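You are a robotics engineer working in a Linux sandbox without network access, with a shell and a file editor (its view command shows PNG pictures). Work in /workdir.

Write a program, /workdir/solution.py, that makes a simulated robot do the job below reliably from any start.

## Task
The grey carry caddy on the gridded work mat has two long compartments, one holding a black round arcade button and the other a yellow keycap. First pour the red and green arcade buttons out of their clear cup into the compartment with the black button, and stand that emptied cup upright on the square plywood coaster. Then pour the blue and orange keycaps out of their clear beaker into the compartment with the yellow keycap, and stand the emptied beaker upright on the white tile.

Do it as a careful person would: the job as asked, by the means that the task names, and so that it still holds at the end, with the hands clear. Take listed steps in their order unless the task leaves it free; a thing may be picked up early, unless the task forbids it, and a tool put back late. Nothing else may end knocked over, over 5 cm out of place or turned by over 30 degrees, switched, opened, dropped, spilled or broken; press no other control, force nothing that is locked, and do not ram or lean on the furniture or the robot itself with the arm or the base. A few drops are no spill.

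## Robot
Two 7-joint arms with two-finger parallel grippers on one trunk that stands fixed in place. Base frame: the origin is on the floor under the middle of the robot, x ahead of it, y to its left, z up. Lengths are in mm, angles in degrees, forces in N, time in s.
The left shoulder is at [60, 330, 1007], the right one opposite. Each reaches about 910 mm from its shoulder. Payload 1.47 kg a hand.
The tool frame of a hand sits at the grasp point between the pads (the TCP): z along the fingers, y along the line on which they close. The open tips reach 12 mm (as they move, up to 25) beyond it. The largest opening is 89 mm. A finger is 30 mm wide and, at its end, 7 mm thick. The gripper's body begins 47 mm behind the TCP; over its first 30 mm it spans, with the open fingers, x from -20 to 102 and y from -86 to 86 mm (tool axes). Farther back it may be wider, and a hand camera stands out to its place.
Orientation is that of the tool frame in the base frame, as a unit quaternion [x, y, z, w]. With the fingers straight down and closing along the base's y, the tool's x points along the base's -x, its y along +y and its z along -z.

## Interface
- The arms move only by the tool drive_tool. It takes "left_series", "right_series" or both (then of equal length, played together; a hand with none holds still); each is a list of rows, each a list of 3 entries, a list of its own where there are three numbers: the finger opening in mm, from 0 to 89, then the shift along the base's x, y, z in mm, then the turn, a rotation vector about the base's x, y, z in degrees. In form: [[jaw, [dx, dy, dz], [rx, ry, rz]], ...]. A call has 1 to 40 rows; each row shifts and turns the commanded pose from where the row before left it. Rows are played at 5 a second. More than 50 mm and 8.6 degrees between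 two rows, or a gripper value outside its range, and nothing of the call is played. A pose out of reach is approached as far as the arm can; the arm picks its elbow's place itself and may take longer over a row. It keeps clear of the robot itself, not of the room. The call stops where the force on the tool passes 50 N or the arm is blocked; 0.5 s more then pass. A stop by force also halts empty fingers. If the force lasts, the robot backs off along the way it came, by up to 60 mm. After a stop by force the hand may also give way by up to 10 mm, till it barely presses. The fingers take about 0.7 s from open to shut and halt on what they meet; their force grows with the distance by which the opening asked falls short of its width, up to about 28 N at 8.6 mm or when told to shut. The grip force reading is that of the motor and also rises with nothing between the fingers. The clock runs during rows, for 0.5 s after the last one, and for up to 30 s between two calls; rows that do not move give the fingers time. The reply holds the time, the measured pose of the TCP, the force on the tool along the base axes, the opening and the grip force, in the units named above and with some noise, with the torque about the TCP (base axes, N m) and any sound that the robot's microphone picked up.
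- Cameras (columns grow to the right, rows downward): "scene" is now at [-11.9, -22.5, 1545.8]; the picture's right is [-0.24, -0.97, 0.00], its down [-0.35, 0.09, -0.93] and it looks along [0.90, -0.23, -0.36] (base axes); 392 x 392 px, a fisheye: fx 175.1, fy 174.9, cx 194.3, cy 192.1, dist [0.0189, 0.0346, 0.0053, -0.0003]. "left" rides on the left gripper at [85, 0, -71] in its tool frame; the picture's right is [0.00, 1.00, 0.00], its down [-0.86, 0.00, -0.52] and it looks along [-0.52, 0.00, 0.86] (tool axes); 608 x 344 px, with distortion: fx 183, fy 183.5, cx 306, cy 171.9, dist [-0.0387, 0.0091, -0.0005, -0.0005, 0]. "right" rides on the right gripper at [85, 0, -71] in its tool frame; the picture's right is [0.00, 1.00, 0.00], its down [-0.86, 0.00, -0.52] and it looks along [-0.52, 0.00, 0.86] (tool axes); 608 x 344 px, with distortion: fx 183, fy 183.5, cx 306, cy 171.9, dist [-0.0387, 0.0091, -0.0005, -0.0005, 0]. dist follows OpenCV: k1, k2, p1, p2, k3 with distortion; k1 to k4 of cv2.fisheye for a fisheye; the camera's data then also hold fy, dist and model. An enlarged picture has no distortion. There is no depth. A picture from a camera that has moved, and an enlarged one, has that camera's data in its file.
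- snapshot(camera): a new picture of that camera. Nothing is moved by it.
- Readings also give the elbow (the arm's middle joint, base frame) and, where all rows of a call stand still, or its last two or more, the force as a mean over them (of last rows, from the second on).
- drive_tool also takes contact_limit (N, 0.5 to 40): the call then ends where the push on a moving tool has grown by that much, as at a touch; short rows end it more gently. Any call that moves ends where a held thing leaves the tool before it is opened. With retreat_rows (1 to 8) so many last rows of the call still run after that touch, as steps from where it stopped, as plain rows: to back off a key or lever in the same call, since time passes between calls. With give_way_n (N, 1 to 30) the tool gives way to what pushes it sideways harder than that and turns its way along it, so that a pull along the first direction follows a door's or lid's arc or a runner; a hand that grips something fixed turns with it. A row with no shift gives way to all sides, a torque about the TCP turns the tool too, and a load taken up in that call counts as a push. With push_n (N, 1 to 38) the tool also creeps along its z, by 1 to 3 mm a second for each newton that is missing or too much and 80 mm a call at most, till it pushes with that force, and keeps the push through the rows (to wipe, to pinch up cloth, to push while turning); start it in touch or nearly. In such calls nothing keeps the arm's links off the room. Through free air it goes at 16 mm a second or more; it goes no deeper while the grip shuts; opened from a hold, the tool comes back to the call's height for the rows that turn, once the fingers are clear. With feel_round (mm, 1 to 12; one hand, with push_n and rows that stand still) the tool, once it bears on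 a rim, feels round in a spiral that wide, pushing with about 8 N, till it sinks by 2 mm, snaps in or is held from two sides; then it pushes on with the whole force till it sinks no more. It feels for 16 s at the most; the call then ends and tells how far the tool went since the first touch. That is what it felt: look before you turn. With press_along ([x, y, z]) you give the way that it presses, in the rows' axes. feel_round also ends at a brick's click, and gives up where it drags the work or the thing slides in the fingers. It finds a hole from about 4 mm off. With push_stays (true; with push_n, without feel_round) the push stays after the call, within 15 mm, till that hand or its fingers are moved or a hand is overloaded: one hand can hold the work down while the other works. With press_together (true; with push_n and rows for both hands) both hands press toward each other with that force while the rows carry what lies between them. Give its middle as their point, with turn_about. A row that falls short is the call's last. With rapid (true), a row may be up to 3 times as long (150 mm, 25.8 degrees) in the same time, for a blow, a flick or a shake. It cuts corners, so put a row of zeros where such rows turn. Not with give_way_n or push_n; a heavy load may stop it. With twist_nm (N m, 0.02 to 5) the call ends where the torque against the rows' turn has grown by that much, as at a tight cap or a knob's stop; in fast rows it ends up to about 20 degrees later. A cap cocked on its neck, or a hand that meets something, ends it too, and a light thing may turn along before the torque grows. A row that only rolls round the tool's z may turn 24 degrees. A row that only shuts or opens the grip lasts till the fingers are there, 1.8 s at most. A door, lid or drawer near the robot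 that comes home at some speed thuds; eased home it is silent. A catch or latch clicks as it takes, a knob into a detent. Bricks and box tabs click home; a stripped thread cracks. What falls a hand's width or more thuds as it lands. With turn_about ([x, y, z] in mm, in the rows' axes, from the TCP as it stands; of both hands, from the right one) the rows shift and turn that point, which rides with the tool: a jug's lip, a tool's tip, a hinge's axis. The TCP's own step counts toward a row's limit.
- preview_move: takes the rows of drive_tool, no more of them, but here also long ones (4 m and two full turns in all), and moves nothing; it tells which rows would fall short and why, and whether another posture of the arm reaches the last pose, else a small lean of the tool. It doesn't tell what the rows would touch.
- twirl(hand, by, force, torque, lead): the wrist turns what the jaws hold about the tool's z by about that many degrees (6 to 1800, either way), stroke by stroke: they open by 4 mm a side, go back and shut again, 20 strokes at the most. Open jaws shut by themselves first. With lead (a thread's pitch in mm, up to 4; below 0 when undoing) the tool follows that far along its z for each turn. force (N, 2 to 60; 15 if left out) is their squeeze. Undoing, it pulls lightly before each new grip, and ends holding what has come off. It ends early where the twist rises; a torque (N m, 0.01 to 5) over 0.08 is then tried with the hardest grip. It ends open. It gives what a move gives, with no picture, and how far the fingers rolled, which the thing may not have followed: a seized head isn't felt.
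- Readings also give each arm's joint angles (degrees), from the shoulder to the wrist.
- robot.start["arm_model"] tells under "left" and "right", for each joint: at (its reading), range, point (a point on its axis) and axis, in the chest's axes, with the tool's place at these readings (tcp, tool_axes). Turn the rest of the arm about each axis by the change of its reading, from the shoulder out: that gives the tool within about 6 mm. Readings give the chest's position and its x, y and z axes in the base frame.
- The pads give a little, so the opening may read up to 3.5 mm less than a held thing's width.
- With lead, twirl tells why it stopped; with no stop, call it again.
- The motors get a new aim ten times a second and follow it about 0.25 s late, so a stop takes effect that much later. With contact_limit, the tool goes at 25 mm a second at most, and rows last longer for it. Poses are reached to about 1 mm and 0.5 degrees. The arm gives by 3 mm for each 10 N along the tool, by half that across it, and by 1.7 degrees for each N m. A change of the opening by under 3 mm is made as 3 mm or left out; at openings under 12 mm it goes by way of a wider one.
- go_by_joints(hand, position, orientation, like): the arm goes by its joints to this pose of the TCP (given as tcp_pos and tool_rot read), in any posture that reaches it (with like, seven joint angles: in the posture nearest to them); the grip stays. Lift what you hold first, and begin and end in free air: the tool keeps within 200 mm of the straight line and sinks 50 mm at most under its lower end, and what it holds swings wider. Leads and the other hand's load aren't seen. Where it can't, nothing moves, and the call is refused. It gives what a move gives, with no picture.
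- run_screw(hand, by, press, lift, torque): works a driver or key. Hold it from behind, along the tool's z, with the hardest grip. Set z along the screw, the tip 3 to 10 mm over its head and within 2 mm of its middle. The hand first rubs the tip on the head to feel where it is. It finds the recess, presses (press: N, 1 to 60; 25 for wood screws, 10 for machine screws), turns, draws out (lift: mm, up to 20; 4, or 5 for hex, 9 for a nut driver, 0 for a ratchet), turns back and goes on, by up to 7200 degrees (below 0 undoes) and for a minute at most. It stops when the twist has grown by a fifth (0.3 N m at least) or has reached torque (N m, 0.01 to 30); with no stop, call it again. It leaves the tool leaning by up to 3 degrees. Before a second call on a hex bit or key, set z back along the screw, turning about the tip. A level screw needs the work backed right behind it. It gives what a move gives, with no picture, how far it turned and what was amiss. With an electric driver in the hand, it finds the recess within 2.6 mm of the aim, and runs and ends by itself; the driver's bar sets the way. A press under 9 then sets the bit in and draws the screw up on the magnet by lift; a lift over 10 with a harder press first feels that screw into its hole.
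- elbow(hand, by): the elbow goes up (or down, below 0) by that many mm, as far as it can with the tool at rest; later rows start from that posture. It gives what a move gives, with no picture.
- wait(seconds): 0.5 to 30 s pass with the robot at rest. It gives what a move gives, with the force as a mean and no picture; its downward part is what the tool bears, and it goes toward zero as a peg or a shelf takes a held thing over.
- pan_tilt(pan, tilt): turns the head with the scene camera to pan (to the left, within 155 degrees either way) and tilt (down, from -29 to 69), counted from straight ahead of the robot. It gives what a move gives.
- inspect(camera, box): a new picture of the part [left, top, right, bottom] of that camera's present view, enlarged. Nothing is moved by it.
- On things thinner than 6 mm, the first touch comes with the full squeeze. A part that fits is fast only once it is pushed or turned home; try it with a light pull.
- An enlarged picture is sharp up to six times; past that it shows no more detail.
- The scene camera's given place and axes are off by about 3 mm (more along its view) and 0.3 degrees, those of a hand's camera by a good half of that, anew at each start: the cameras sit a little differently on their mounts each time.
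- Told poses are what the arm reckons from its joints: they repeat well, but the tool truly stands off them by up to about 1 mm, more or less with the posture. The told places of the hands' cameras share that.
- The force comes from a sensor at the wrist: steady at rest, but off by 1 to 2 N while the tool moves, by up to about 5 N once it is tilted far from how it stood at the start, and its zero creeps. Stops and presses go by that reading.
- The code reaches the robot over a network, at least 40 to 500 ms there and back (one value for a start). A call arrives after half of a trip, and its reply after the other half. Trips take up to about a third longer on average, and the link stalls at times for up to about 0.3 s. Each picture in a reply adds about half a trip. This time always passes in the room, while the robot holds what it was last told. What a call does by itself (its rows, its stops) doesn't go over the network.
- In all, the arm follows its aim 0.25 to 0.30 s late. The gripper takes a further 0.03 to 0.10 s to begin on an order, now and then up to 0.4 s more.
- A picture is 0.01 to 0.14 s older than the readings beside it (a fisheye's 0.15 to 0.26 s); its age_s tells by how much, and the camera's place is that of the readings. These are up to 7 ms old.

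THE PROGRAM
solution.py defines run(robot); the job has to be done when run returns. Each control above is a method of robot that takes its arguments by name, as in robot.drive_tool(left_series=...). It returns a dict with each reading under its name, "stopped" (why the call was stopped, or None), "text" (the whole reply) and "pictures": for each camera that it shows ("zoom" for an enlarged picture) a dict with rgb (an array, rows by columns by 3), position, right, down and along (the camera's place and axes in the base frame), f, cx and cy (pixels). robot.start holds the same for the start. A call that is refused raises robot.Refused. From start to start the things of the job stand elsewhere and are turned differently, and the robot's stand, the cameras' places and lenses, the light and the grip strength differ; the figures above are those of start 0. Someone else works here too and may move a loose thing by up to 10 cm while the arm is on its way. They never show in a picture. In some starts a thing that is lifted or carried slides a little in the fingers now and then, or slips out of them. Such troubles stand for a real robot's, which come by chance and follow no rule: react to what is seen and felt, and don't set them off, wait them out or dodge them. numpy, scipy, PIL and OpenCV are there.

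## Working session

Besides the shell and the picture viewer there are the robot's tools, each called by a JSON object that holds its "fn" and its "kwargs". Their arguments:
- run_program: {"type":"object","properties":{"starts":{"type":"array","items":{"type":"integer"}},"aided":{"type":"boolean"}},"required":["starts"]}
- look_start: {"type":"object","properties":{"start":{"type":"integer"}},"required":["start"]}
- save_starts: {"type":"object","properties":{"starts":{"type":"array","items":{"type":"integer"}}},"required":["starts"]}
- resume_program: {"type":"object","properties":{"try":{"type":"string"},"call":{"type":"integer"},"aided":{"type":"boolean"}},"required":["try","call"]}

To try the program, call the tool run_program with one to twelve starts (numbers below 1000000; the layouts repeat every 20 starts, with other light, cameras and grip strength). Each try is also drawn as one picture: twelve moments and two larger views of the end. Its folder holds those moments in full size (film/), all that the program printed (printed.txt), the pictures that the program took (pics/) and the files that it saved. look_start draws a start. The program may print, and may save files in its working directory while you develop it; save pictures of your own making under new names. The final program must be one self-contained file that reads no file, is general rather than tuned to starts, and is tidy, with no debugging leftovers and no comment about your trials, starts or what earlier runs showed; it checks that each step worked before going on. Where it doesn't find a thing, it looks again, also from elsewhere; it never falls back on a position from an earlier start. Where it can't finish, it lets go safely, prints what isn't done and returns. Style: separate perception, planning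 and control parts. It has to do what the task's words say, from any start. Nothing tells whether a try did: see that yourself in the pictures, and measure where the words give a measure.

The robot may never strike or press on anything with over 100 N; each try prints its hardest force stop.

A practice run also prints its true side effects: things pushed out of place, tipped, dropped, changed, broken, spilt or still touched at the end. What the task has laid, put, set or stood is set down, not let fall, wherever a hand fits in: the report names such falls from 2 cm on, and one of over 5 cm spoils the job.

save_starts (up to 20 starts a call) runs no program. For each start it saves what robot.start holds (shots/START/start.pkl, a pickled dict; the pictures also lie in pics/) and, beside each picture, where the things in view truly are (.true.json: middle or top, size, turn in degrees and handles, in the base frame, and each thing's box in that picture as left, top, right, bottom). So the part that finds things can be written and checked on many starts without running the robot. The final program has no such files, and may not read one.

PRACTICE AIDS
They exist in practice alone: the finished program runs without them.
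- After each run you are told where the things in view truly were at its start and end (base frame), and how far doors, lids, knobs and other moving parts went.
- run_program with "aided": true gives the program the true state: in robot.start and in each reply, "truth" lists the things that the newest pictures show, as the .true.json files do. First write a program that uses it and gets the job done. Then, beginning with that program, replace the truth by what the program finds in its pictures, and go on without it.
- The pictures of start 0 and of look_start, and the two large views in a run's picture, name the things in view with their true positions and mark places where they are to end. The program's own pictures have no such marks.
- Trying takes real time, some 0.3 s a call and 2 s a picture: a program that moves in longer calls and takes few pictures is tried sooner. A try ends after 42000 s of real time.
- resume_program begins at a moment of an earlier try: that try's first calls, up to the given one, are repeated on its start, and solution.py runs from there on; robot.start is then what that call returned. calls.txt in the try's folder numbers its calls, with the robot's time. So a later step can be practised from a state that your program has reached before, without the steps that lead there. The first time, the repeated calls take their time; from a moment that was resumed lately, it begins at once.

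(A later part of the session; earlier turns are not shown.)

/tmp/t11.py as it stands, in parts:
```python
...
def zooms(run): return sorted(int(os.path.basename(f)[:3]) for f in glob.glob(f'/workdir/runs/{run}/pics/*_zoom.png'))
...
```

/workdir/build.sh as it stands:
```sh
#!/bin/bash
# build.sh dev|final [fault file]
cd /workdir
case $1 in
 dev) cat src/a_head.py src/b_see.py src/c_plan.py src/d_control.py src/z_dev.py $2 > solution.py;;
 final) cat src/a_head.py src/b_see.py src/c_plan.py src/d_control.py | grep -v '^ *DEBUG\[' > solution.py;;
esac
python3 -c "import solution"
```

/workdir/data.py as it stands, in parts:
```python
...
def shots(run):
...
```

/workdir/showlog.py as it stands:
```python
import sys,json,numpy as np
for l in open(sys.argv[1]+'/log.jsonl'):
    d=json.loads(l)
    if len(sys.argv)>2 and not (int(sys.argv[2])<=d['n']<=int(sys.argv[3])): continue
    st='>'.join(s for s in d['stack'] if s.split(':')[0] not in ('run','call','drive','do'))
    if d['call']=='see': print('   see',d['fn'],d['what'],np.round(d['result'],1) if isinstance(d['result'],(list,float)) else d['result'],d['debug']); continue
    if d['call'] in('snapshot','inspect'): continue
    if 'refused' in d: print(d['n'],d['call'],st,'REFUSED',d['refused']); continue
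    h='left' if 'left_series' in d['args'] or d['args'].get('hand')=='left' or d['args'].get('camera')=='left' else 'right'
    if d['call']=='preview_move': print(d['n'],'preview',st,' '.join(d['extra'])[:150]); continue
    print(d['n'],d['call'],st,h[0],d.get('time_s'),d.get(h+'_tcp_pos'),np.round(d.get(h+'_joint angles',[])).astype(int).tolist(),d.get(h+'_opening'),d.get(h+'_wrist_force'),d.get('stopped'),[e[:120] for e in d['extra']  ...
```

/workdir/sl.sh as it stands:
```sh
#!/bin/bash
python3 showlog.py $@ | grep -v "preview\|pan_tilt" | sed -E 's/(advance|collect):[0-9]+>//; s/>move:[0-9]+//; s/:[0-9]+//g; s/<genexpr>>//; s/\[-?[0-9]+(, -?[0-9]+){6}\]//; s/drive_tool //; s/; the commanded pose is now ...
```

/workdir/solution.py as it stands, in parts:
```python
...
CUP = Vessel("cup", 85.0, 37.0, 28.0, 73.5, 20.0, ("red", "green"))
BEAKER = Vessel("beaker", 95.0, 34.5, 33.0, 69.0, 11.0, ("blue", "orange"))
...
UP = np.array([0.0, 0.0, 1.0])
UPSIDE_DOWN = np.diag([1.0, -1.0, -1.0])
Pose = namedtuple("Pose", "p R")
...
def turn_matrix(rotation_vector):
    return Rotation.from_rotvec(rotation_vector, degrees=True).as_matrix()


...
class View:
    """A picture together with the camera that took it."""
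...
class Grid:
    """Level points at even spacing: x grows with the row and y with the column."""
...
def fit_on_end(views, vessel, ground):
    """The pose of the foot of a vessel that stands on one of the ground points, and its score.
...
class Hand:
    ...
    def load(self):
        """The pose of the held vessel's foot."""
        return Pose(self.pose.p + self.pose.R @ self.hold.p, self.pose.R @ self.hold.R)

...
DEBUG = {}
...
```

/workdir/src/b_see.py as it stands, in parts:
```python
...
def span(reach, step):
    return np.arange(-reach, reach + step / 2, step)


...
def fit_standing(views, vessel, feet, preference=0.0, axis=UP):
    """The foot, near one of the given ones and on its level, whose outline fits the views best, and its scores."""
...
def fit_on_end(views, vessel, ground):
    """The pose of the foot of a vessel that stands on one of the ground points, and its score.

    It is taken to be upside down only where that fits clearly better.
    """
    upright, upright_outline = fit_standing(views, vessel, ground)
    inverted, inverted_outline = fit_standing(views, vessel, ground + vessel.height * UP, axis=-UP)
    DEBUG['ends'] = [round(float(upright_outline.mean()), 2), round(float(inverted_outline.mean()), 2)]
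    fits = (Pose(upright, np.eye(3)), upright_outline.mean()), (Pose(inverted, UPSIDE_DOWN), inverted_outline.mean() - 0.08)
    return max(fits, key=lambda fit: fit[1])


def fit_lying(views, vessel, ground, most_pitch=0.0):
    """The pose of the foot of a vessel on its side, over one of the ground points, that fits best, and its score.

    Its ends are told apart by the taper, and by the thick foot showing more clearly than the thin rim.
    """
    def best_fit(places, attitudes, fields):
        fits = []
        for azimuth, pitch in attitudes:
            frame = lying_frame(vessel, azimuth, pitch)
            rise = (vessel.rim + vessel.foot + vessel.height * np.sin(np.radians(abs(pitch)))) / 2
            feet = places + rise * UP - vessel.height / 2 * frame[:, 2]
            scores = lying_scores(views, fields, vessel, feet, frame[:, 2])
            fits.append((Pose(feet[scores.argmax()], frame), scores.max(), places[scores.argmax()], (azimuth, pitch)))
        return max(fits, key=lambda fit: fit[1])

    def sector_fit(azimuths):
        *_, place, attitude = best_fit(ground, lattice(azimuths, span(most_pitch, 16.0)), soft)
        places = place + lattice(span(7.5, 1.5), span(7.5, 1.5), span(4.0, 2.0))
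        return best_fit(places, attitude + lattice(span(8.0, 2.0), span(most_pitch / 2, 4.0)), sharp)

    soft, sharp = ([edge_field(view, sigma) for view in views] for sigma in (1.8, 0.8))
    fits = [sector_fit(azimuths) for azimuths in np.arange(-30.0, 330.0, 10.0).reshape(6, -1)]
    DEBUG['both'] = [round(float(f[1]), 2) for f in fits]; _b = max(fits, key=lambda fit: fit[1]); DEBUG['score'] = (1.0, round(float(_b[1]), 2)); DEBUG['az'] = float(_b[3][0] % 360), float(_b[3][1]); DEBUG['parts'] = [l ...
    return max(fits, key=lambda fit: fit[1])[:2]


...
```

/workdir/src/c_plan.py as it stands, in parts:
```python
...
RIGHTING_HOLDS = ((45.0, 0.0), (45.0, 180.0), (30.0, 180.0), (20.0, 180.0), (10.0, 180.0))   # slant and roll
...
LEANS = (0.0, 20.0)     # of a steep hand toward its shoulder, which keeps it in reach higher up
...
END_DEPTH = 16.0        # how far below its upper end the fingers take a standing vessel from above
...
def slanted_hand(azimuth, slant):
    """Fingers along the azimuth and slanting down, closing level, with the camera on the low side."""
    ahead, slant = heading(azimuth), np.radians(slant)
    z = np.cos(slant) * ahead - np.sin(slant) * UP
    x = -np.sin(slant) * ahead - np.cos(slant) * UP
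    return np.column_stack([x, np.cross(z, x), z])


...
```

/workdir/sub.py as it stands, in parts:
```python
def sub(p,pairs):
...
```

```bash
cd /workdir; cat > /tmp/t23.py <<'E'
import sys; sys.path.insert(0,'/workdir'); sys.path.insert(0,'/tmp')
from t13 import *
def study(run):
    L=[json.loads(l) for l in open(run+'/log.jsonl')]
    allz=zooms(os.path.basename(run)); ins=[d for d in L if d['call']=='inspect']; off=len(allz)-len(ins); out=[]
    for d in L:
        if d.get('fn') in('find_standing','find_on_end') and d['result'] is not None:
            prev=[k for k,i in enumerate(ins) if i['n']<=d['n'] and 'close_views' in ' '.join(i['stack'])]
            if not prev or ins[prev[-1]]['n']!=d['n']: continue
            ks=[k for k in prev if d['n']-ins[k]['n']<26][-4:]
            views=[View(load(f'{run}/pics/{allz[off+k]:03d}_zoom')) for k in ks]
            ves=CUP if d['what'][0]=='cup' else BEAKER
            fit_on_end(views,ves,Grid(d['result'][2],3.0,np.array(d['result']),60.).points.reshape(-1,3)); out.append((ves.name,len(views),DEBUG['ends']))
    return os.path.basename(run),out
if __name__=='__main__':
    with Pool(2) as p:
        for r in p.imap(study,[r for r in RUNS if int(os.path.basename(r)[:3])>=26]):
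            if r[1]: print(*r,flush=True)
E
timeout 300 python3 /tmp/t23.py; ./build.sh final; awk 'length>120{print FILENAME": "FNR": "length}' solution.py; python3 -m pyflakes solution.py 2>&1 | head; diff solution_final_v7.py.txt solution.py | grep '^>' | awk 'length>122'
```

```text
026_start102 [('cup', 4, [0.52, 0.17])]
031_start6 [('cup', 4, [0.47, 0.14]), ('cup', 4, [0.48, 0.14]), ('cup', 4, [0.48, 0.13]), ('cup', 4, [0.48, 0.13]), ('cup', 4, [0.47, 0.13]), ('cup', 4, [0.48, 0.13]), ('cup', 4, [0.47, 0.13]), ('cup', 4, [0.47, 0.13]), ('cup', 4, [0.48, 0.13]), ('cup', 4, [0.47, 0.14]), ('cup', 4, [0.48, 0.13]), ('cup', 4, [0.47, 0.13])]
033_start1 [('cup', 4, [0.36, 0.12])]
043_start94 [('cup', 4, [0.57, 0.17])]
044_start130 [('cup', 4, [0.56, 0.21])]
045_start14 [('cup', 4, [0.54, 0.18])]
047_start6 [('cup', 4, [0.59, 0.16])]
048_start9 [('cup', 4, [0.54, 0.13])]
049_start74 [('cup', 4, [0.55, 0.18])]
050_start3 [('cup', 4, [0.56, 0.16])]
051_start4 [('cup', 4, [0.5, 0.17])]
055_start142 [('cup', 4, [0.56, 0.2])]
059_start140 [('cup', 4, [0.55, 0.16])]
060_start142 [('cup', 4, [0.56, 0.21])]
solution.py: 492: 124
solution.py: 798: 121
solution.py: 926: 122
python3.13: No module named pyflakes
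>     fits = (Pose(upright, np.eye(3)), upright_outline.mean()), (Pose(inverted, UPSIDE_DOWN), inverted_outline.mean() - 0.08)
>         grasp = Pose(top - END_DEPTH * UP - aside * ahead, turn_matrix(roll * ahead) @ slanted_hand(inward + yaw, slant))
>         for (slant, roll), spin, lean, offset in itertools.product(RIGHTING_HOLDS, span(18.0, 9.0), LEANS, (30, -10, 70)):
```

```bash
cd /workdir; cat > /tmp/e4.py <<'E'
import sys; sys.path.insert(0,'/workdir')
from sub import sub
sub('b_see.py',[
(('''    upright, upright_outline = fit_standing(views, vessel, ground)''','def fit_lying(views'),
'''    upright, outline = fit_standing(views, vessel, ground)
    inverted, other_outline = fit_standing(views, vessel, ground + vessel.height * UP, axis=-UP)
    DEBUG['ends'] = [round(float(outline.mean()), 2), round(float(other_outline.mean()), 2)]
    fits = (Pose(upright, np.eye(3)), outline.mean()), (Pose(inverted, UPSIDE_DOWN), other_outline.mean() - 0.08)
    return max(fits, key=lambda fit: fit[1])


''')])
sub('c_plan.py',[
('''        grasp = Pose(top - END_DEPTH * UP - aside * ahead, turn_matrix(roll * ahead) @ slanted_hand(inward + yaw, slant))
''','''        turn = turn_matrix(roll * ahead) @ slanted_hand(inward + yaw, slant)
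        grasp = Pose(top - END_DEPTH * UP - aside * ahead, turn)
'''),
('''        for (slant, roll), spin, lean, offset in itertools.product(RIGHTING_HOLDS, span(18.0, 9.0), LEANS, (30, -10, 70)):
''','''        choices = itertools.product(RIGHTING_HOLDS, span(18.0, 9.0), LEANS, (30, -10, 70))
        for (slant, roll), spin, lean, offset in choices:
''')])
E
python3 /tmp/e4.py; cat > /tmp/t24.py <<'E'
import sys; sys.path.insert(0,'/workdir'); sys.path.insert(0,'/tmp')
from t13 import *
run='053_start145'; Z=zooms(run); print(Z)
vs={n:View(load(f'/workdir/runs/{run}/pics/{n:03d}_zoom')) for n in Z}
close=[n for n in Z if vs[n].eye[2]<1150 and vs[n].eye[1]>50]
print([(n,vs[n].eye.round().tolist()) for n in close])
for k in range(0,len(close)-3):
    V4=[vs[n] for n in close[k:k+4]]; v=V4[0]; d=v.axes[:,2]; c=v.eye+d*(848-v.eye[2])/d[2]; c[2]=813
    p,s=fit_on_end(V4,BEAKER,Grid(813.,3.,c,120.).points.reshape(-1,3)); print(close[k:k+4],p.p,DEBUG['ends'])
for r in [r for r in RUNS if os.path.basename(r)[:3] in('029','031')][:10]:
    S=[s for s in shots(r) if 'stand' in s['stack'] and 'hover_over' not in s['stack'] and s['cam']=='left']
    L=[json.loads(l) for l in open(r+'/log.jsonl')]; t=[d['result'] for d in L if d.get('fn')=='find_standing' and d['what']==['beaker'] and d['result']]
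    if S and t: fit_on_end([V(S[-1])],BEAKER,Grid(t[-1][2],3.,np.array(t[-1]),40.).points.reshape(-1,3)); print(r[-12:],DEBUG['ends'])
E
timeout 400 python3 /tmp/t24.py
./build.sh final; awk 'length>120{print FILENAME": "FNR": "length}' solution.py; grep -c DEBUG solution.py
python3 - <<'E'
import re,collections
s=open('/workdir/solution.py').read(); w=collections.Counter(re.findall(r'\w+',s))
print([n for n in re.findall(r'def (\w+)',s)+re.findall(r'^([A-Z_]+)\b',s,re.M) if w[n]<2])
E
./build.sh dev src/fault_s.py
```

```text
[18, 44, 52, 82, 112, 120, 125, 131, 136, 164, 172, 177, 182, 188, 213, 221, 248]
[(120, [448.0, 316.0, 1068.0]), (125, [498.0, 296.0, 1096.0]), (131, [422.0, 220.0, 1054.0]), (136, [538.0, 423.0, 1052.0]), (172, [449.0, 316.0, 1068.0]), (177, [498.0, 295.0, 1096.0]), (182, [422.0, 219.0, 1053.0]), (188, [540.0, 421.0, 1055.0])]
[120, 125, 131, 136] [592.3 258.  813. ] [0.51, 0.43]
[125, 131, 136, 172] [592.1 257.7 813. ] [0.4, 0.34]
[131, 136, 172, 177] [602.2 250.3 813. ] [0.32, 0.27]
[136, 172, 177, 182] [602.2 250.3 813. ] [0.4, 0.32]
[172, 177, 182, 188] [600.5 250.5 813. ] [0.52, 0.41]
029_start102 [0.44, 0.4]
/029_start14 [0.47, 0.46]
/029_start26 [0.57, 0.5]
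/029_start52 [0.42, 0.42]
/029_start53 [0.45, 0.42]
/029_start59 [0.41, 0.45]
/029_start62 [0.54, 0.49]
/029_start74 [0.54, 0.47]
s/031_start0 [0.54, 0.49]
/031_start11 [0.42, 0.43]
0
['run']
```

{"fn": "resume_program", "kwargs": {"try": "037_start94", "call": 56}}

```text
start 94: the program ran to its end; ended at 579 s after 205 calls; force stops 0; side effects: none; picture: runs/061_start94/film.png
truly, at the start (base frame, mm): empty measuring cup middle [655.0, -463.0, 856.0], turned -90.0 degrees; caddy top [700.0, -242.0, 817.0], turned 0.0 degrees; arcade button middle [655.0, -450.0, 827.0], turned -90.0 degrees; arcade button middle [655.0, -476.0, 827.0], turned -90.0 degrees; plywood coaster middle [528.0, -465.0, 815.0], turned 158.0 degrees; lab beaker middle [668.0, 77.0, 860.0], turned 0.0 degrees; caddy top [700.0, -125.0, 817.0], turned 0.0 degrees; transfer tile middle [565.0, 153.0, 816.0], turned 91.0 degrees
truly, at the end (base frame, mm): empty measuring cup middle [531.0, -466.0, 861.0], turned 177.0 degrees; caddy top [700.0, -242.0, 817.0], turned 0.0 degrees; arcade button middle [576.0, -269.0, 827.0], turned 17.0 degrees; arcade button middle [592.0, -205.0, 827.0], turned -84.0 degrees; plywood coaster middle [528.0, -465.0, 815.0], turned 158.0 degrees; lab beaker middle [668.0, 77.0, 860.0], turned 0.0 degrees; caddy top [700.0, -125.0, 817.0], turned 0.0 degrees; transfer tile middle [565.0, 153.0, 816.0], turned 91.0 degrees; carry caddy middle [700.0, -183.0, 918.0], turned 0.0 degrees
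truly, parts that move: end cabinet first drawer slides from 0 (shut) to 383 (open) mm: 0 at the start, 0 to 0 on the way, 0 at the end; wide cabinet first drawer slides from 0 (shut) to 317 (open) mm: 0 at the start, 0 to 0 on the way, 0 at the end
STRAY [  6. -58.  40.] az 88 slope 6 368 paths
  best [  6. -65.  50.] [ 0.    0.14 -0.99] [-1.    0.03  0.  ]
Trying again, because the cup is no longer between the fingers.
STRAY [  8. -64.  43.] az 88 slope 10 400 paths
  best [  7. -65.  53.] [ 0.    0.14 -0.99] [-1.    0.03  0.  ]
Trying again, because the cup is no longer between the fingers.
STRAY [-28. -64.  38.] az 98 slope 6 272 paths
  best [-28. -65.  48.] [-0.02  0.14 -0.99] [-0.99 -0.14  0.  ]
Not done: pouring the beaker into the compartment with the yellow piece.
Not done: standing the beaker on the tile.
```

{"fn": "resume_program", "kwargs": {"try": "040_start130", "call": 56}}

```text
start 130: the program ran to its end; ended at 585 s after 206 calls; force stops 0; side effects: none; picture: runs/062_start130/film.png
truly, at the start (base frame, mm): empty measuring cup middle [655.0, -347.0, 856.0], turned -90.0 degrees; caddy top [700.0, -126.0, 817.0], turned 0.0 degrees; arcade button middle [655.0, -334.0, 827.0], turned -90.0 degrees; arcade button middle [655.0, -360.0, 827.0], turned -90.0 degrees; plywood coaster middle [521.0, -449.0, 815.0], turned 30.0 degrees; lab beaker middle [668.0, 193.0, 860.0], turned 0.0 degrees; caddy top [700.0, -9.0, 817.0], turned 0.0 degrees; transfer tile middle [569.0, 356.0, 816.0], turned 5.0 degrees
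truly, at the end (base frame, mm): empty measuring cup middle [523.0, -450.0, 861.0], turned 124.0 degrees; caddy top [700.0, -126.0, 817.0], turned 0.0 degrees; plywood coaster middle [521.0, -449.0, 815.0], turned 30.0 degrees; lab beaker middle [668.0, 193.0, 860.0], turned 0.0 degrees; caddy top [700.0, -9.0, 817.0], turned 0.0 degrees; transfer tile middle [569.0, 356.0, 816.0], turned 5.0 degrees
truly, parts that move: wide cabinet first drawer slides from 0 (shut) to 317 (open) mm: 0 at the start, 0 to 0 on the way, 0 at the end
STRAY [-96. -82.  52.] az 176 slope 22 24 paths
  best [-88. -66.  60.] [-0.36  0.16 -0.92] [-0.92  0.06  0.38]
Trying again, because the cup is no longer between the fingers.
Not done: pouring the beaker into the compartment with the yellow piece.
Not done: standing the beaker on the tile.
```

```bash
cd /workdir; for r in 061_start94 062_start130 043_start94; do echo == $r; ./sl.sh runs/$r 0 300 | grep "rescue\|let_go>set_jaw" | grep -v "centre_wrist\|park" | sed 's/pick_up>retrieve>//' | cut -c1-170; done
```

```text
== 061_start94
32 rescue>follow r 208.3 [704.6, -247.2, 1010.6]  88.7 [-0.2, 0.2, 0.3]
33 rescue>feel_way>follow r 214.8 [706.2, -247.3, 861.1]  88.7 [0.0, 0.2, 0.2]
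34 rescue>grip>set_jaw r 216.3 [706.4, -247.1, 862.4]  69.1 [0.0, 0.2, 0.3]
35 rescue>follow r 218.1 [706.3, -247.2, 929.7]  53.9 [-0.2, 0.3, 0.3] stopped in row 7 (right hand): the held thing left the tool []
36 recover>withdraw>let_go>set_jaw r 219.8 [706.1, -247.6, 930.1]  88.7 [0.0, 0.1, 0.1]
61 rescue>follow r 280.5 [708.1, -246.7, 1014.8]  88.7 [-0.5, 0.5, 1.0]
62 rescue>feel_way>follow r 287.2 [706.8, -247.9, 863.8]  88.7 [-0.1, 0.5, 0.4]
63 rescue>grip>set_jaw r 288.9 [706.9, -247.6, 863.9]  70.1 [0.3, 0.6, 1.0]
64 rescue>follow r 292.2 [707.1, -248.5, 996.7]  54.9 [0.4, 0.4, -0.1] stopped in row 14 (right hand): the held thing left the tool ['heard: thud']
65 recover>withdraw>let_go>set_jaw r 293.9 [707.0, -248.4, 997.0]  88.7 [0.2, 0.1, 0.3]
90 rescue>follow r 351.1 [671.9, -247.0, 1009.1]  88.7 [0.3, -0.2, 1.1]
91 rescue>feel_way>follow r 357.7 [672.3, -248.2, 859.8]  88.7 [0.3, 0.0, 0.4]
92 rescue>grip>set_jaw r 359.1 [672.2, -248.2, 859.8]  69.1 [0.4, 0.3, 0.8]
93 rescue>follow r 362.8 [671.7, -247.1, 1008.0]  69.1 [0.2, 0.8, -0.3]
95 rescue>withdraw>put_back>follow r 368.1 [657.4, -456.2, 899.1]  69.1 [0.7, 0.3, 0.3]
96 rescue>withdraw>put_back>set_down r 373.5 [657.8, -456.1, 856.1]  69.1 [0.7, 0.9, 0.5] stopped in row 24 (right hand): the force on the tool changed by as much as was 
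97 rescue>withdraw>put_back>set_down>let_go>set_jaw r 375.0 [657.8, -456.1, 856.2]  88.7 [0.4, 1.0, 0.2]
98 rescue>withdraw>put_back>set_down>let_go r 377.2 [672.4, -459.2, 960.9]  88.7 [0.7, 0.9, 0.6]
145 rescue>follow r 479.3 [572.4, -432.4, 936.8]  88.7 [0.7, -0.9, 0.7]
146 rescue>feel_way>follow r 484.2 [636.2, -448.7, 854.6]  88.7 [0.6, -0.9, 0.2]
147 rescue>grip>set_jaw r 485.6 [636.1, -448.3, 854.8]  74.1 [0.3, -1.2, 0.9]
148 rescue>follow r 487.7 [636.8, -448.0, 915.2]  74.1 [0.8, -0.9, -0.1]
150 rescue>withdraw>put_back>follow r 494.6 [651.3, -459.2, 945.6]  74.1 [-0.7, -1.2, 0.0]
152 rescue>withdraw>put_back>follow r 497.2 [650.9, -458.9, 920.0]  74.1 [-0.7, -1.0, 0.1]
153 rescue>withdraw>put_back>set_down r 502.5 [651.0, -458.2, 878.9]  74.1 [-0.3, -1.1, 0.5] stopped in row 23 (right hand): the force on the tool changed by as much as w
154 rescue>withdraw>put_back>set_down>let_go>set_jaw r 503.9 [651.0, -458.2, 878.9]  88.7 [-0.3, -0.9, 0.1]
155 rescue>withdraw>put_back>set_down>let_go r 506.2 [580.0, -481.1, 953.0]  88.7 [-0.1, -1.2, 0.3]
200 stand>set_down>let_go>set_jaw r 571.1 [528.8, -467.5, 877.4]  88.7 [-0.7, -1.0, 0.1]
== 062_start130
32 rescue>follow r 206.0 [611.8, -136.0, 1020.0]  88.9 [-0.1, -0.3, 0.4]
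33 rescue>feel_way>follow r 213.2 [612.1, -135.8, 871.4]  88.9 [0.2, -0.5, -0.5]
34 rescue>grip>set_jaw r 214.7 [612.2, -136.2, 871.7]  85.5 [0.0, -0.7, 0.6]
35 rescue>follow r 218.4 [612.2, -136.5, 1019.4]  85.1 [-0.2, -0.4, -0.6]
37 rescue>withdraw>put_back>follow r 223.0 [659.2, -327.7, 895.1]  85.1 [0.1, -0.3, -0.9]
38 rescue>withdraw>put_back>set_down r 228.0 [660.0, -327.9, 857.0]  85.1 [-0.2, 0.1, 0.3] stopped in row 22 (right hand): the force on the tool changed by as much as was
39 rescue>withdraw>put_back>set_down>let_go>set_jaw r 229.6 [660.0, -327.9, 857.0]  88.9 [0.1, 0.1, -0.2]
40 rescue>withdraw>put_back>set_down>let_go r 231.9 [670.7, -328.9, 961.5]  88.9 [-0.1, 0.0, -0.4]
87 rescue>follow r 333.2 [569.9, -341.5, 936.2]  88.9 [-0.4, -0.8, 1.4]
88 rescue>feel_way>follow r 338.1 [635.7, -343.7, 852.9]  88.9 [-0.4, -0.6, 1.3]
89 rescue>grip>set_jaw r 339.7 [635.5, -343.7, 853.0]  74.9 [-0.5, -0.7, 1.3]
90 rescue>follow r 342.6 [635.5, -345.2, 913.1]  74.9 [-0.2, -0.3, 0.9]
92 rescue>withdraw>put_back>follow r 345.2 [639.8, -346.5, 922.4]  58.1 [-0.5, -0.7, 1.1] stopped in row 8 (right hand): the held thing left the tool []
93 recover>withdraw>let_go>set_jaw r 347.7 [639.7, -345.7, 922.0]  88.9 [-0.5, -0.6, 1.3]
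146 rescue>follow r 474.2 [603.2, -304.0, 949.4]  88.9 [-0.4, -0.8, 0.6]
147 rescue>feel_way>follow r 479.1 [640.3, -328.2, 854.5]  88.9 [-0.1, -0.7, 0.4]
148 rescue>grip>set_jaw r 480.8 [640.1, -327.6, 854.8]  73.3 [-0.2, -1.4, 2.0]
149 rescue>follow r 482.8 [639.6, -327.6, 913.4]  73.3 [-0.1, -0.6, 0.3]
151 rescue>withdraw>put_back>follow r 488.9 [651.5, -347.7, 945.0]  73.3 [-0.1, -1.1, 1.7]
153 rescue>withdraw>put_back>follow r 491.9 [650.4, -347.4, 918.6]  73.3 [-0.4, -1.2, 1.4]
154 rescue>withdraw>put_back>set_down r 497.1 [651.2, -346.9, 877.9]  73.3 [0.1, -1.1, 2.4] stopped in row 23 (right hand): the force on the tool changed by as much as wa
155 rescue>withdraw>put_back>set_down>let_go>set_jaw r 498.6 [651.2, -346.9, 877.9]  88.9 [0.0, -0.9, 1.9]
156 rescue>withdraw>put_back>set_down>let_go r 500.9 [570.5, -390.0, 929.5]  88.9 [0.0, -1.0, 2.3]
201 stand>set_down>let_go>set_jaw r 576.6 [518.2, -452.9, 881.4]  88.9 [-0.5, -0.3, 1.5]
== 043_start94
32 rescue>follow r 203.3 [706.2, -249.0, 1011.1]  88.7 [-0.1, 0.2, 0.2]
33 rescue>feel_way>follow r 209.9 [707.9, -249.9, 864.6]  88.7 [-0.1, 0.2, 0.5]
34 rescue>grip>set_jaw r 211.6 [707.9, -250.1, 864.8]  68.8 [0.2, 0.3, 0.6]
35 rescue>follow r 213.4 [708.0, -250.0, 931.7]  53.9 [-0.3, 0.4, 0.5] stopped in row 7 (right hand): the held thing left the tool []
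36 recover>withdraw>let_go>set_jaw r 215.1 [707.6, -250.1, 931.2]  88.7 [-0.1, 0.3, 0.2]
61 rescue>follow r 269.5 [645.8, -249.4, 1012.2]  88.7 [0.1, 0.7, 0.1]
62 rescue>feel_way>follow r 276.1 [645.7, -248.4, 863.2]  88.7 [0.0, 0.6, 0.1]
63 rescue>grip>set_jaw r 277.8 [645.6, -248.5, 863.6]  70.4 [-0.4, 0.7, 0.6]
64 rescue>follow r 281.4 [645.2, -249.8, 1011.7]  69.1 [0.2, 0.5, -0.2]
66 rescue>withdraw>put_back>follow r 285.2 [655.3, -462.0, 897.0]  69.1 [-0.6, 0.5, -0.3]
67 rescue>withdraw>put_back>set_down r 289.5 [655.5, -462.0, 864.7]  69.1 [-0.7, 0.4, 0.3] stopped in row 18 (right hand): the force on the tool changed by as much as was
68 rescue>withdraw>put_back>set_down>let_go>set_jaw r 291.0 [655.6, -462.2, 864.7]  88.7 [-0.6, 0.2, 0.3]
69 rescue>withdraw>put_back>set_down>let_go r 293.2 [646.9, -496.5, 964.0]  88.7 [-0.4, 0.4, 0.0]
116 rescue>follow r 391.5 [661.0, -439.6, 958.3]  88.7 [0.5, 0.3, 0.2]
117 rescue>feel_way>follow r 396.3 [664.1, -429.3, 856.1]  88.7 [0.0, 0.2, 0.3]
118 rescue>grip>set_jaw r 397.8 [664.2, -429.3, 856.2]  73.5 [0.3, 0.2, 0.8]
119 rescue>follow r 399.7 [663.5, -429.2, 916.2]  73.5 [0.1, 0.3, -0.1]
121 rescue>withdraw>put_back>follow r 404.1 [652.4, -464.9, 941.3]  73.5 [-1.9, -0.9, 0.6]
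123 rescue>withdraw>put_back>follow r 407.0 [651.2, -463.5, 914.4]  73.5 [-1.2, -1.0, 0.8]
124 rescue>withdraw>put_back>set_down r 412.4 [650.9, -462.7, 872.1]  73.5 [-1.5, -1.3, 1.5] stopped in row 24 (right hand): the force on the tool changed by as much as w
125 rescue>withdraw>put_back>set_down>let_go>set_jaw r 413.8 [650.9, -462.7, 872.1]  88.7 [-1.4, -1.2, 1.0]
126 rescue>withdraw>put_back>set_down>let_go r 416.1 [580.3, -540.4, 872.2]  88.7 [-1.7, -1.4, 1.5]
171 stand>set_down>let_go>set_jaw r 485.5 [528.3, -467.5, 879.2]  88.3 [-0.9, -0.9, 0.4]
```

```bash
cd /workdir; ./build.sh final; grep -c DEBUG solution.py; awk 'length>120' solution.py | wc -l; wc -l solution.py; cp solution.py solution_final_v8.py.txt; rm -rf src_v8; cp -r src src_v8; tail -18 solution.py
```

```text
0
0
1603 solution.py
            if task not in self.stood:
                print(f"Not done: standing the {task.vessel.name} on the {task.pad.name}.")


def run(robot):
    job = Job(robot)
    try:
        job.survey()
        for task in TASKS:
            job.do(task)
            for colour in job.missing_pieces(task):
                print(f"Not done: the {colour} piece is not seen in the compartment with the {task.marker} one.")
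        for task in TASKS[:-1]:
            job.do(task)
    except Trouble as trouble:
        print(f"Giving up, because {trouble}.")
        job.give_up()
    job.report()
```

{"fn": "run_program", "kwargs": {"starts": [147,148,149,150,151,152,153,154,155,156]}}

```text
start 147: the program ran to its end; ended at 1344 s after 632 calls; force stops 0; side effects: measuring cup tipped; picture: runs/063_start147/film.png
truly, at the start (base frame, mm): empty measuring cup middle [655.0, -404.0, 856.0], turned -90.0 degrees; caddy top [700.0, -183.0, 817.0], turned 0.0 degrees; arcade button middle [655.0, -391.0, 827.0], turned -90.0 degrees; arcade button middle [655.0, -417.0, 827.0], turned -90.0 degrees; plywood coaster middle [681.0, -511.0, 815.0], turned 0.0 degrees; lab beaker middle [668.0, 136.0, 860.0], turned 0.0 degrees; caddy top [700.0, -66.0, 817.0], turned 0.0 degrees; transfer tile middle [539.0, 174.0, 816.0], turned 79.0 degrees
truly, at the end (base frame, mm): empty measuring cup middle [757.0, -319.0, 847.0], turned -70.0 degrees; caddy top [700.0, -182.0, 817.0], turned 0.0 degrees; arcade button middle [645.0, -168.0, 827.0], turned 97.0 degrees; arcade button middle [556.0, -172.0, 827.0], turned 124.0 degrees; plywood coaster middle [681.0, -511.0, 815.0], turned 0.0 degrees; lab beaker middle [668.0, 136.0, 860.0], turned 0.0 degrees; caddy top [700.0, -65.0, 817.0], turned 0.0 degrees; transfer tile middle [539.0, 174.0, 816.0], turned 79.0 degrees
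truly, parts that move: wide cabinet first drawer slides from 0 (shut) to 317 (open) mm: 0 at the start, 0 to 0 on the way, 0 at the end; end cabinet first drawer slides from 0 (shut) to 383 (open) mm: 0 at the start, 0 to 0 on the way, 0 at the end
Trying again, because the cup is no longer between the fingers.
Trying again, because there is no free way for the right hand.
Trying again, because there is no free way for the right hand.
Trying again, because there is no free way for the right hand.
Trying again, because there is no free way for the right hand.
Trying again, because there is no free way for the right hand.
Trying again, because there is no free way for the right hand.
Trying again, because there is no free way for the right hand.
Trying again, because there is no free way for the right hand.
Trying again, because there is no free way for the right hand.
Trying again, because there is no free way for the right hand.
Trying again, because there is no free way for the right hand.
Giving up, because there is no free way for the right hand.
Not done: standing the cup on the coaster.
Not done: pouring the beaker into the compartment with the yellow piece.
Not done: standing the beaker on the tile.

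start 148: the program ran to its end; ended at 315 s after 129 calls; force stops 0; side effects: none; picture: runs/063_start148/film.png
truly, at the start (base frame, mm): empty measuring cup middle [655.0, -225.0, 856.0], turned -90.0 degrees; caddy top [700.0, -4.0, 817.0], turned 0.0 degrees; arcade button middle [655.0, -238.0, 827.0], turned -90.0 degrees; plywood coaster middle [550.0, -178.0, 815.0], turned -91.0 degrees; lab beaker middle [668.0, 315.0, 860.0], turned 0.0 degrees; caddy top [700.0, 113.0, 817.0], turned 0.0 degrees; transfer tile middle [550.0, 462.0, 816.0], turned -55.0 degrees
truly, at the end (base frame, mm): empty measuring cup middle [553.0, -176.0, 861.0], turned -93.0 degrees; caddy top [700.0, -4.0, 817.0], turned 0.0 degrees; plywood coaster middle [550.0, -178.0, 815.0], turned -91.0 degrees; lab beaker middle [545.0, 461.0, 867.0], turned 27.0 degrees; caddy top [700.0, 113.0, 817.0], turned 0.0 degrees; keycap middle [566.0, 150.0, 826.0], turned 59.0 degrees; keycap middle [713.0, 96.0, 822.0], turned -20.0 degrees; transfer tile middle [550.0, 462.0, 816.0], turned -55.0 degrees
truly, parts that move: wide cabinet first drawer slides from 0 (shut) to 317 (open) mm: 0 at the start, 0 to 0 on the way, 0 at the end; middle cabinet first drawer slides from 0 (shut) to 383 (open) mm: 0 at the start, 0 to 0 on the way, 0 at the end; middle cabinet second drawer slides from 0 (shut) to 383 (open) mm: -0 at the start, -0 to -0 on the way, -0 at the end

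start 149: the program ran to its end; ended at 299 s after 129 calls; force stops 0; side effects: none; picture: runs/063_start149/film.png
truly, at the start (base frame, mm): empty measuring cup middle [705.0, -276.0, 856.0], turned -90.0 degrees; caddy top [750.0, -55.0, 817.0], turned 0.0 degrees; arcade button middle [705.0, -263.0, 827.0], turned -90.0 degrees; arcade button middle [705.0, -289.0, 827.0], turned -90.0 degrees; plywood coaster middle [576.0, -388.0, 815.0], turned 160.0 degrees; lab beaker middle [718.0, 264.0, 860.0], turned 0.0 degrees; caddy top [750.0, 62.0, 817.0], turned 0.0 degrees; transfer tile middle [570.0, 273.0, 816.0], turned 1.0 degrees
truly, at the end (base frame, mm): empty measuring cup middle [577.0, -388.0, 861.0], turned -110.0 degrees; caddy top [750.0, -55.0, 817.0], turned 0.0 degrees; arcade button middle [768.0, -34.0, 827.0], turned 61.0 degrees; plywood coaster middle [576.0, -388.0, 815.0], turned 160.0 degrees; lab beaker middle [569.0, 274.0, 867.0], turned -30.0 degrees; caddy top [750.0, 62.0, 817.0], turned 0.0 degrees; keycap middle [667.0, 47.0, 822.0], turned 35.0 degrees; keycap middle [623.0, 89.0, 822.0], turned 59.0 degrees; transfer tile middle [570.0, 273.0, 816.0], turned 1.0 degrees
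truly, parts that move: wide cabinet first drawer slides from 0 (shut) to 317 (open) mm: 0 at the start, 0 to 0 on the way, 0 at the end; middle cabinet first drawer slides from 0 (shut) to 383 (open) mm: 0 at the start, 0 to 0 on the way, 0 at the end; middle cabinet second drawer slides from 0 (shut) to 383 (open) mm: -0 at the start, -0 to -0 on the way, -0 at the end

start 150: the program ran to its end; ended at 1582 s after 1184 calls; force stops 0; side effects: beaker tipped; picture: runs/063_start150/film.png
truly, at the start (base frame, mm): empty measuring cup middle [655.0, -347.0, 856.0], turned -90.0 degrees; caddy top [700.0, -126.0, 817.0], turned 0.0 degrees; arcade button middle [655.0, -334.0, 827.0], turned -90.0 degrees; arcade button middle [655.0, -360.0, 827.0], turned -90.0 degrees; plywood coaster middle [521.0, -449.0, 815.0], turned 30.0 degrees; lab beaker middle [668.0, 193.0, 860.0], turned 0.0 degrees; caddy top [700.0, -9.0, 817.0], turned 0.0 degrees; transfer tile middle [569.0, 356.0, 816.0], turned 5.0 degrees
truly, at the end (base frame, mm): empty measuring cup middle [527.0, -448.0, 861.0], turned -117.0 degrees; caddy top [700.0, -126.0, 817.0], turned 0.0 degrees; plywood coaster middle [521.0, -449.0, 815.0], turned 30.0 degrees; lab beaker middle [753.0, 202.0, 849.0], turned -81.0 degrees; caddy top [700.0, -9.0, 817.0], turned 0.0 degrees; transfer tile middle [569.0, 356.0, 816.0], turned 5.0 degrees
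truly, parts that move: wide cabinet first drawer slides from 0 (shut) to 317 (open) mm: 0 at the start, 0 to 0 on the way, 0 at the end; middle cabinet first drawer slides from 0 (shut) to 383 (open) mm: 0 at the start, 0 to 0 on the way, 0 at the end
Trying again, because the beaker is no longer between the fingers.
Trying again, because there is no free way for the left hand.
Trying again, because there is no free way for the left hand.
Trying again, because there is no free way for the left hand.
Trying again, because there is no free way for the left hand.
Trying again, because there is no free way for the left hand.
Trying again, because there is no free way for the left hand.
Trying again, because there is no free way for the left hand.
Trying again, because there is no free way for the left hand.
Trying again, because there is no free way for the left hand.
Trying again, because there is no free way for the left hand.
Trying again, because there is no free way for the left hand.
Giving up, because there is no free way for the left hand.
Not done: pouring the beaker into the compartment with the yellow piece.
Not done: standing the beaker on the tile.

start 151: the program ran to its end; ended at 296 s after 129 calls; force stops 0; side effects: none; picture: runs/063_start151/film.png
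truly, at the start (base frame, mm): empty measuring cup middle [705.0, -459.0, 856.0], turned -90.0 degrees; caddy top [750.0, -238.0, 817.0], turned 0.0 degrees; arcade button middle [705.0, -446.0, 827.0], turned -90.0 degrees; arcade button middle [705.0, -472.0, 827.0], turned -90.0 degrees; plywood coaster middle [595.0, -553.0, 815.0], turned -116.0 degrees; lab beaker middle [718.0, 81.0, 860.0], turned 0.0 degrees; caddy top [750.0, -121.0, 817.0], turned 0.0 degrees; transfer tile middle [698.0, 243.0, 816.0], turned 67.0 degrees
truly, at the end (base frame, mm): empty measuring cup middle [597.0, -553.0, 861.0], turned -102.0 degrees; caddy top [750.0, -238.0, 817.0], turned 0.0 degrees; arcade button middle [674.0, -206.0, 827.0], turned 90.0 degrees; arcade button middle [634.0, -222.0, 827.0], turned 152.0 degrees; plywood coaster middle [595.0, -553.0, 815.0], turned -116.0 degrees; lab beaker middle [697.0, 243.0, 867.0], turned 12.0 degrees; caddy top [750.0, -121.0, 817.0], turned 0.0 degrees; keycap middle [596.0, -136.0, 826.0], turned -115.0 degrees; keycap middle [654.0, -118.0, 822.0], turned 86.0 degrees; transfer tile middle [698.0, 243.0, 816.0], turned 67.0 degrees
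truly, parts that move: end cabinet first drawer slides from 0 (shut) to 383 (open) mm: 0 at the start, 0 to 0 on the way, 0 at the end; wide cabinet first drawer slides from 0 (shut) to 317 (open) mm: 0 at the start, 0 to 0 on the way, 0 at the end; middle cabinet first drawer slides from 0 (shut) to 383 (open) mm: 0 at the start, 0 to 0 on the way, 0 at the end; middle cabinet second drawer slides from 0 (shut) to 383 (open) mm: -0 at the start, -0 to -0 on the way, -0 at the end

start 152: the program ran to its end; ended at 255 s after 129 calls; force stops 0; side effects: none; picture: runs/063_start152/film.png
truly, at the start (base frame, mm): empty measuring cup middle [655.0, -330.0, 856.0], turned -90.0 degrees; caddy top [700.0, -109.0, 817.0], turned 0.0 degrees; arcade button middle [655.0, -317.0, 827.0], turned -90.0 degrees; arcade button middle [655.0, -343.0, 827.0], turned -90.0 degrees; plywood coaster middle [693.0, -452.0, 815.0], turned -33.0 degrees; lab beaker middle [668.0, 210.0, 860.0], turned 0.0 degrees; caddy top [700.0, 8.0, 817.0], turned 0.0 degrees; transfer tile middle [684.0, 343.0, 816.0], turned -34.0 degrees
truly, at the end (base frame, mm): empty measuring cup middle [696.0, -451.0, 861.0], turned -111.0 degrees; caddy top [700.0, -109.0, 817.0], turned 0.0 degrees; arcade button middle [570.0, -80.0, 827.0], turned -9.0 degrees; plywood coaster middle [693.0, -452.0, 815.0], turned -33.0 degrees; lab beaker middle [680.0, 344.0, 867.0], turned 21.0 degrees; caddy top [700.0, 8.0, 817.0], turned 0.0 degrees; keycap middle [564.0, 34.0, 822.0], turned 173.0 degrees; keycap middle [743.0, 48.0, 822.0], turned -131.0 degrees; transfer tile middle [684.0, 343.0, 816.0], turned -34.0 degrees
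truly, parts that move: wide cabinet first drawer slides from 0 (shut) to 317 (open) mm: 0 at the start, 0 to 0 on the way, 0 at the end; end cabinet first drawer slides from 0 (shut) to 383 (open) mm: 0 at the start, 0 to 0 on the way, 0 at the end; middle cabinet first drawer slides from 0 (shut) to 383 (open) mm: 0 at the start, 0 to 0 on the way, 0 at the end; middle cabinet second drawer slides from 0 (shut) to 383 (open) mm: -0 at the start, -0 to -0 on the way, -0 at the end

start 153: the program ran to its end; ended at 280 s after 129 calls; force stops 0; side effects: none; picture: runs/063_start153/film.png
truly, at the start (base frame, mm): empty measuring cup middle [697.0, -280.0, 856.0], turned -90.0 degrees; caddy top [742.0, -59.0, 817.0], turned 0.0 degrees; arcade button middle [697.0, -267.0, 827.0], turned -90.0 degrees; arcade button middle [697.0, -293.0, 827.0], turned -90.0 degrees; plywood coaster middle [563.0, -426.0, 815.0], turned 16.0 degrees; lab beaker middle [710.0, 260.0, 860.0], turned 0.0 degrees; caddy top [742.0, 58.0, 817.0], turned 0.0 degrees; transfer tile middle [725.0, 455.0, 816.0], turned 38.0 degrees
truly, at the end (base frame, mm): empty measuring cup middle [562.0, -425.0, 861.0], turned -116.0 degrees; caddy top [742.0, -59.0, 817.0], turned 0.0 degrees; arcade button middle [670.0, -88.0, 827.0], turned 56.0 degrees; arcade button middle [659.0, -66.0, 827.0], turned 113.0 degrees; plywood coaster middle [563.0, -426.0, 815.0], turned 16.0 degrees; lab beaker middle [720.0, 456.0, 867.0], turned 19.0 degrees; caddy top [742.0, 58.0, 817.0], turned 0.0 degrees; keycap middle [619.0, 44.0, 826.0], turned -97.0 degrees; keycap middle [651.0, 62.0, 822.0], turned -60.0 degrees; transfer tile middle [725.0, 455.0,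 816.0], turned 38.0 degrees
truly, parts that move: wide cabinet first drawer slides from 0 (shut) to 317 (open) mm: 0 at the start, 0 to 0 on the way, 0 at the end; middle cabinet first drawer slides from 0 (shut) to 383 (open) mm: 0 at the start, 0 to 0 on the way, 0 at the end; middle cabinet second drawer slides from 0 (shut) to 383 (open) mm: -0 at the start, -0 to -0 on the way, -0 at the end

start 154: the program ran to its end; ended at 290 s after 129 calls; force stops 0; side effects: none; picture: runs/063_start154/film.png
truly, at the start (base frame, mm): empty measuring cup middle [655.0, -463.0, 856.0], turned -90.0 degrees; caddy top [700.0, -242.0, 817.0], turned 0.0 degrees; arcade button middle [655.0, -450.0, 827.0], turned -90.0 degrees; arcade button middle [655.0, -476.0, 827.0], turned -90.0 degrees; plywood coaster middle [528.0, -465.0, 815.0], turned 158.0 degrees; lab beaker middle [668.0, 77.0, 860.0], turned 0.0 degrees; caddy top [700.0, -125.0, 817.0], turned 0.0 degrees; transfer tile middle [565.0, 153.0, 816.0], turned 91.0 degrees
truly, at the end (base frame, mm): empty measuring cup middle [531.0, -465.0, 861.0], turned -73.0 degrees; caddy top [700.0, -242.0, 817.0], turned 0.0 degrees; arcade button middle [711.0, -209.0, 827.0], turned -4.0 degrees; arcade button middle [574.0, -272.0, 827.0], turned 177.0 degrees; plywood coaster middle [528.0, -465.0, 815.0], turned 158.0 degrees; lab beaker middle [563.0, 152.0, 867.0], turned 4.0 degrees; caddy top [700.0, -125.0, 817.0], turned 0.0 degrees; keycap middle [598.0, -83.0, 822.0], turned 107.0 degrees; keycap middle [605.0, -126.0, 822.0], turned 87.0 degrees; transfer tile middle [565.0, 153.0, 816.0], turned 91.0 degrees; carry caddy middle [700.0, -183.0, 918.0], turned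 0.0 degrees
truly, parts that move: end cabinet first drawer slides from 0 (shut) to 383 (open) mm: 0 at the start, 0 to 0 on the way, 0 at the end; wide cabinet first drawer slides from 0 (shut) to 317 (open) mm: 0 at the start, 0 to 0 on the way, 0 at the end; middle cabinet first drawer slides from 0 (shut) to 383 (open) mm: 0 at the start, 0 to 0 on the way, 0 at the end

start 155: the program ran to its end; ended at 383 s after 176 calls; force stops 0; side effects: none; picture: runs/063_start155/film.png
truly, at the start (base frame, mm): empty measuring cup middle [584.0, -330.0, 856.0], turned -90.0 degrees; caddy top [629.0, -109.0, 817.0], turned 0.0 degrees; arcade button middle [584.0, -317.0, 827.0], turned -90.0 degrees; arcade button middle [584.0, -343.0, 827.0], turned -90.0 degrees; plywood coaster middle [629.0, -435.0, 815.0], turned -89.0 degrees; lab beaker middle [597.0, 210.0, 860.0], turned 0.0 degrees; caddy top [629.0, 8.0, 817.0], turned 0.0 degrees; transfer tile middle [445.0, 253.0, 816.0], turned -81.0 degrees
truly, at the end (base frame, mm): empty measuring cup middle [630.0, -435.0, 861.0], turned -115.0 degrees; caddy top [629.0, -109.0, 817.0], turned 0.0 degrees; arcade button middle [489.0, -139.0, 827.0], turned 96.0 degrees; arcade button middle [500.0, -90.0, 827.0], turned -122.0 degrees; plywood coaster middle [629.0, -435.0, 815.0], turned -89.0 degrees; lab beaker middle [446.0, 248.0, 867.0], turned -6.0 degrees; caddy top [629.0, 8.0, 817.0], turned 0.0 degrees; keycap middle [481.0, -22.0, 822.0], turned 170.0 degrees; keycap middle [520.0, 0.0, 822.0], turned -175.0 degrees; transfer tile middle [445.0, 253.0, 816.0], turned -81.0 degrees
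truly, parts that move: wide cabinet first drawer slides from 0 (shut) to 317 (open) mm: 0 at the start, 0 to 0 on the way, 0 at the end; middle cabinet first drawer slides from 0 (shut) to 383 (open) mm: 0 at the start, 0 to 0 on the way, 0 at the end; middle cabinet second drawer slides from 0 (shut) to 383 (open) mm: -0 at the start, -0 to -0 on the way, -0 at the end
Trying again, because the cup is no longer between the fingers.

start 156: the program ran to its end; ended at 282 s after 129 calls; force stops 0; side effects: none; picture: runs/063_start156/film.png
truly, at the start (base frame, mm): empty measuring cup middle [655.0, -365.0, 856.0], turned -90.0 degrees; caddy top [700.0, -144.0, 817.0], turned 0.0 degrees; arcade button middle [655.0, -352.0, 827.0], turned -90.0 degrees; arcade button middle [655.0, -378.0, 827.0], turned -90.0 degrees; plywood coaster middle [521.0, -323.0, 815.0], turned -153.0 degrees; lab beaker middle [668.0, 175.0, 860.0], turned 0.0 degrees; caddy top [700.0, -27.0, 817.0], turned 0.0 degrees; transfer tile middle [531.0, 208.0, 816.0], turned -55.0 degrees
truly, at the end (base frame, mm): empty measuring cup middle [523.0, -322.0, 861.0], turned -85.0 degrees; caddy top [700.0, -144.0, 817.0], turned 0.0 degrees; arcade button middle [618.0, -121.0, 827.0], turned 168.0 degrees; arcade button middle [573.0, -112.0, 827.0], turned -76.0 degrees; plywood coaster middle [521.0, -323.0, 815.0], turned -153.0 degrees; lab beaker middle [529.0, 209.0, 867.0], turned 9.0 degrees; caddy top [700.0, -27.0, 817.0], turned 0.0 degrees; keycap middle [662.0, -40.0, 822.0], turned -97.0 degrees; keycap middle [585.0, -57.0, 822.0], turned -134.0 degrees; transfer tile middle [531.0, 208.0, 816.0], turned -55.0 degrees
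truly, parts that move: wide cabinet first drawer slides from 0 (shut) to 317 (open) mm: 0 at the start, 0 to 0 on the way, 0 at the end; middle cabinet first drawer slides from 0 (shut) to 383 (open) mm: 0 at the start, 0 to 0 on the way, 0 at the end
```

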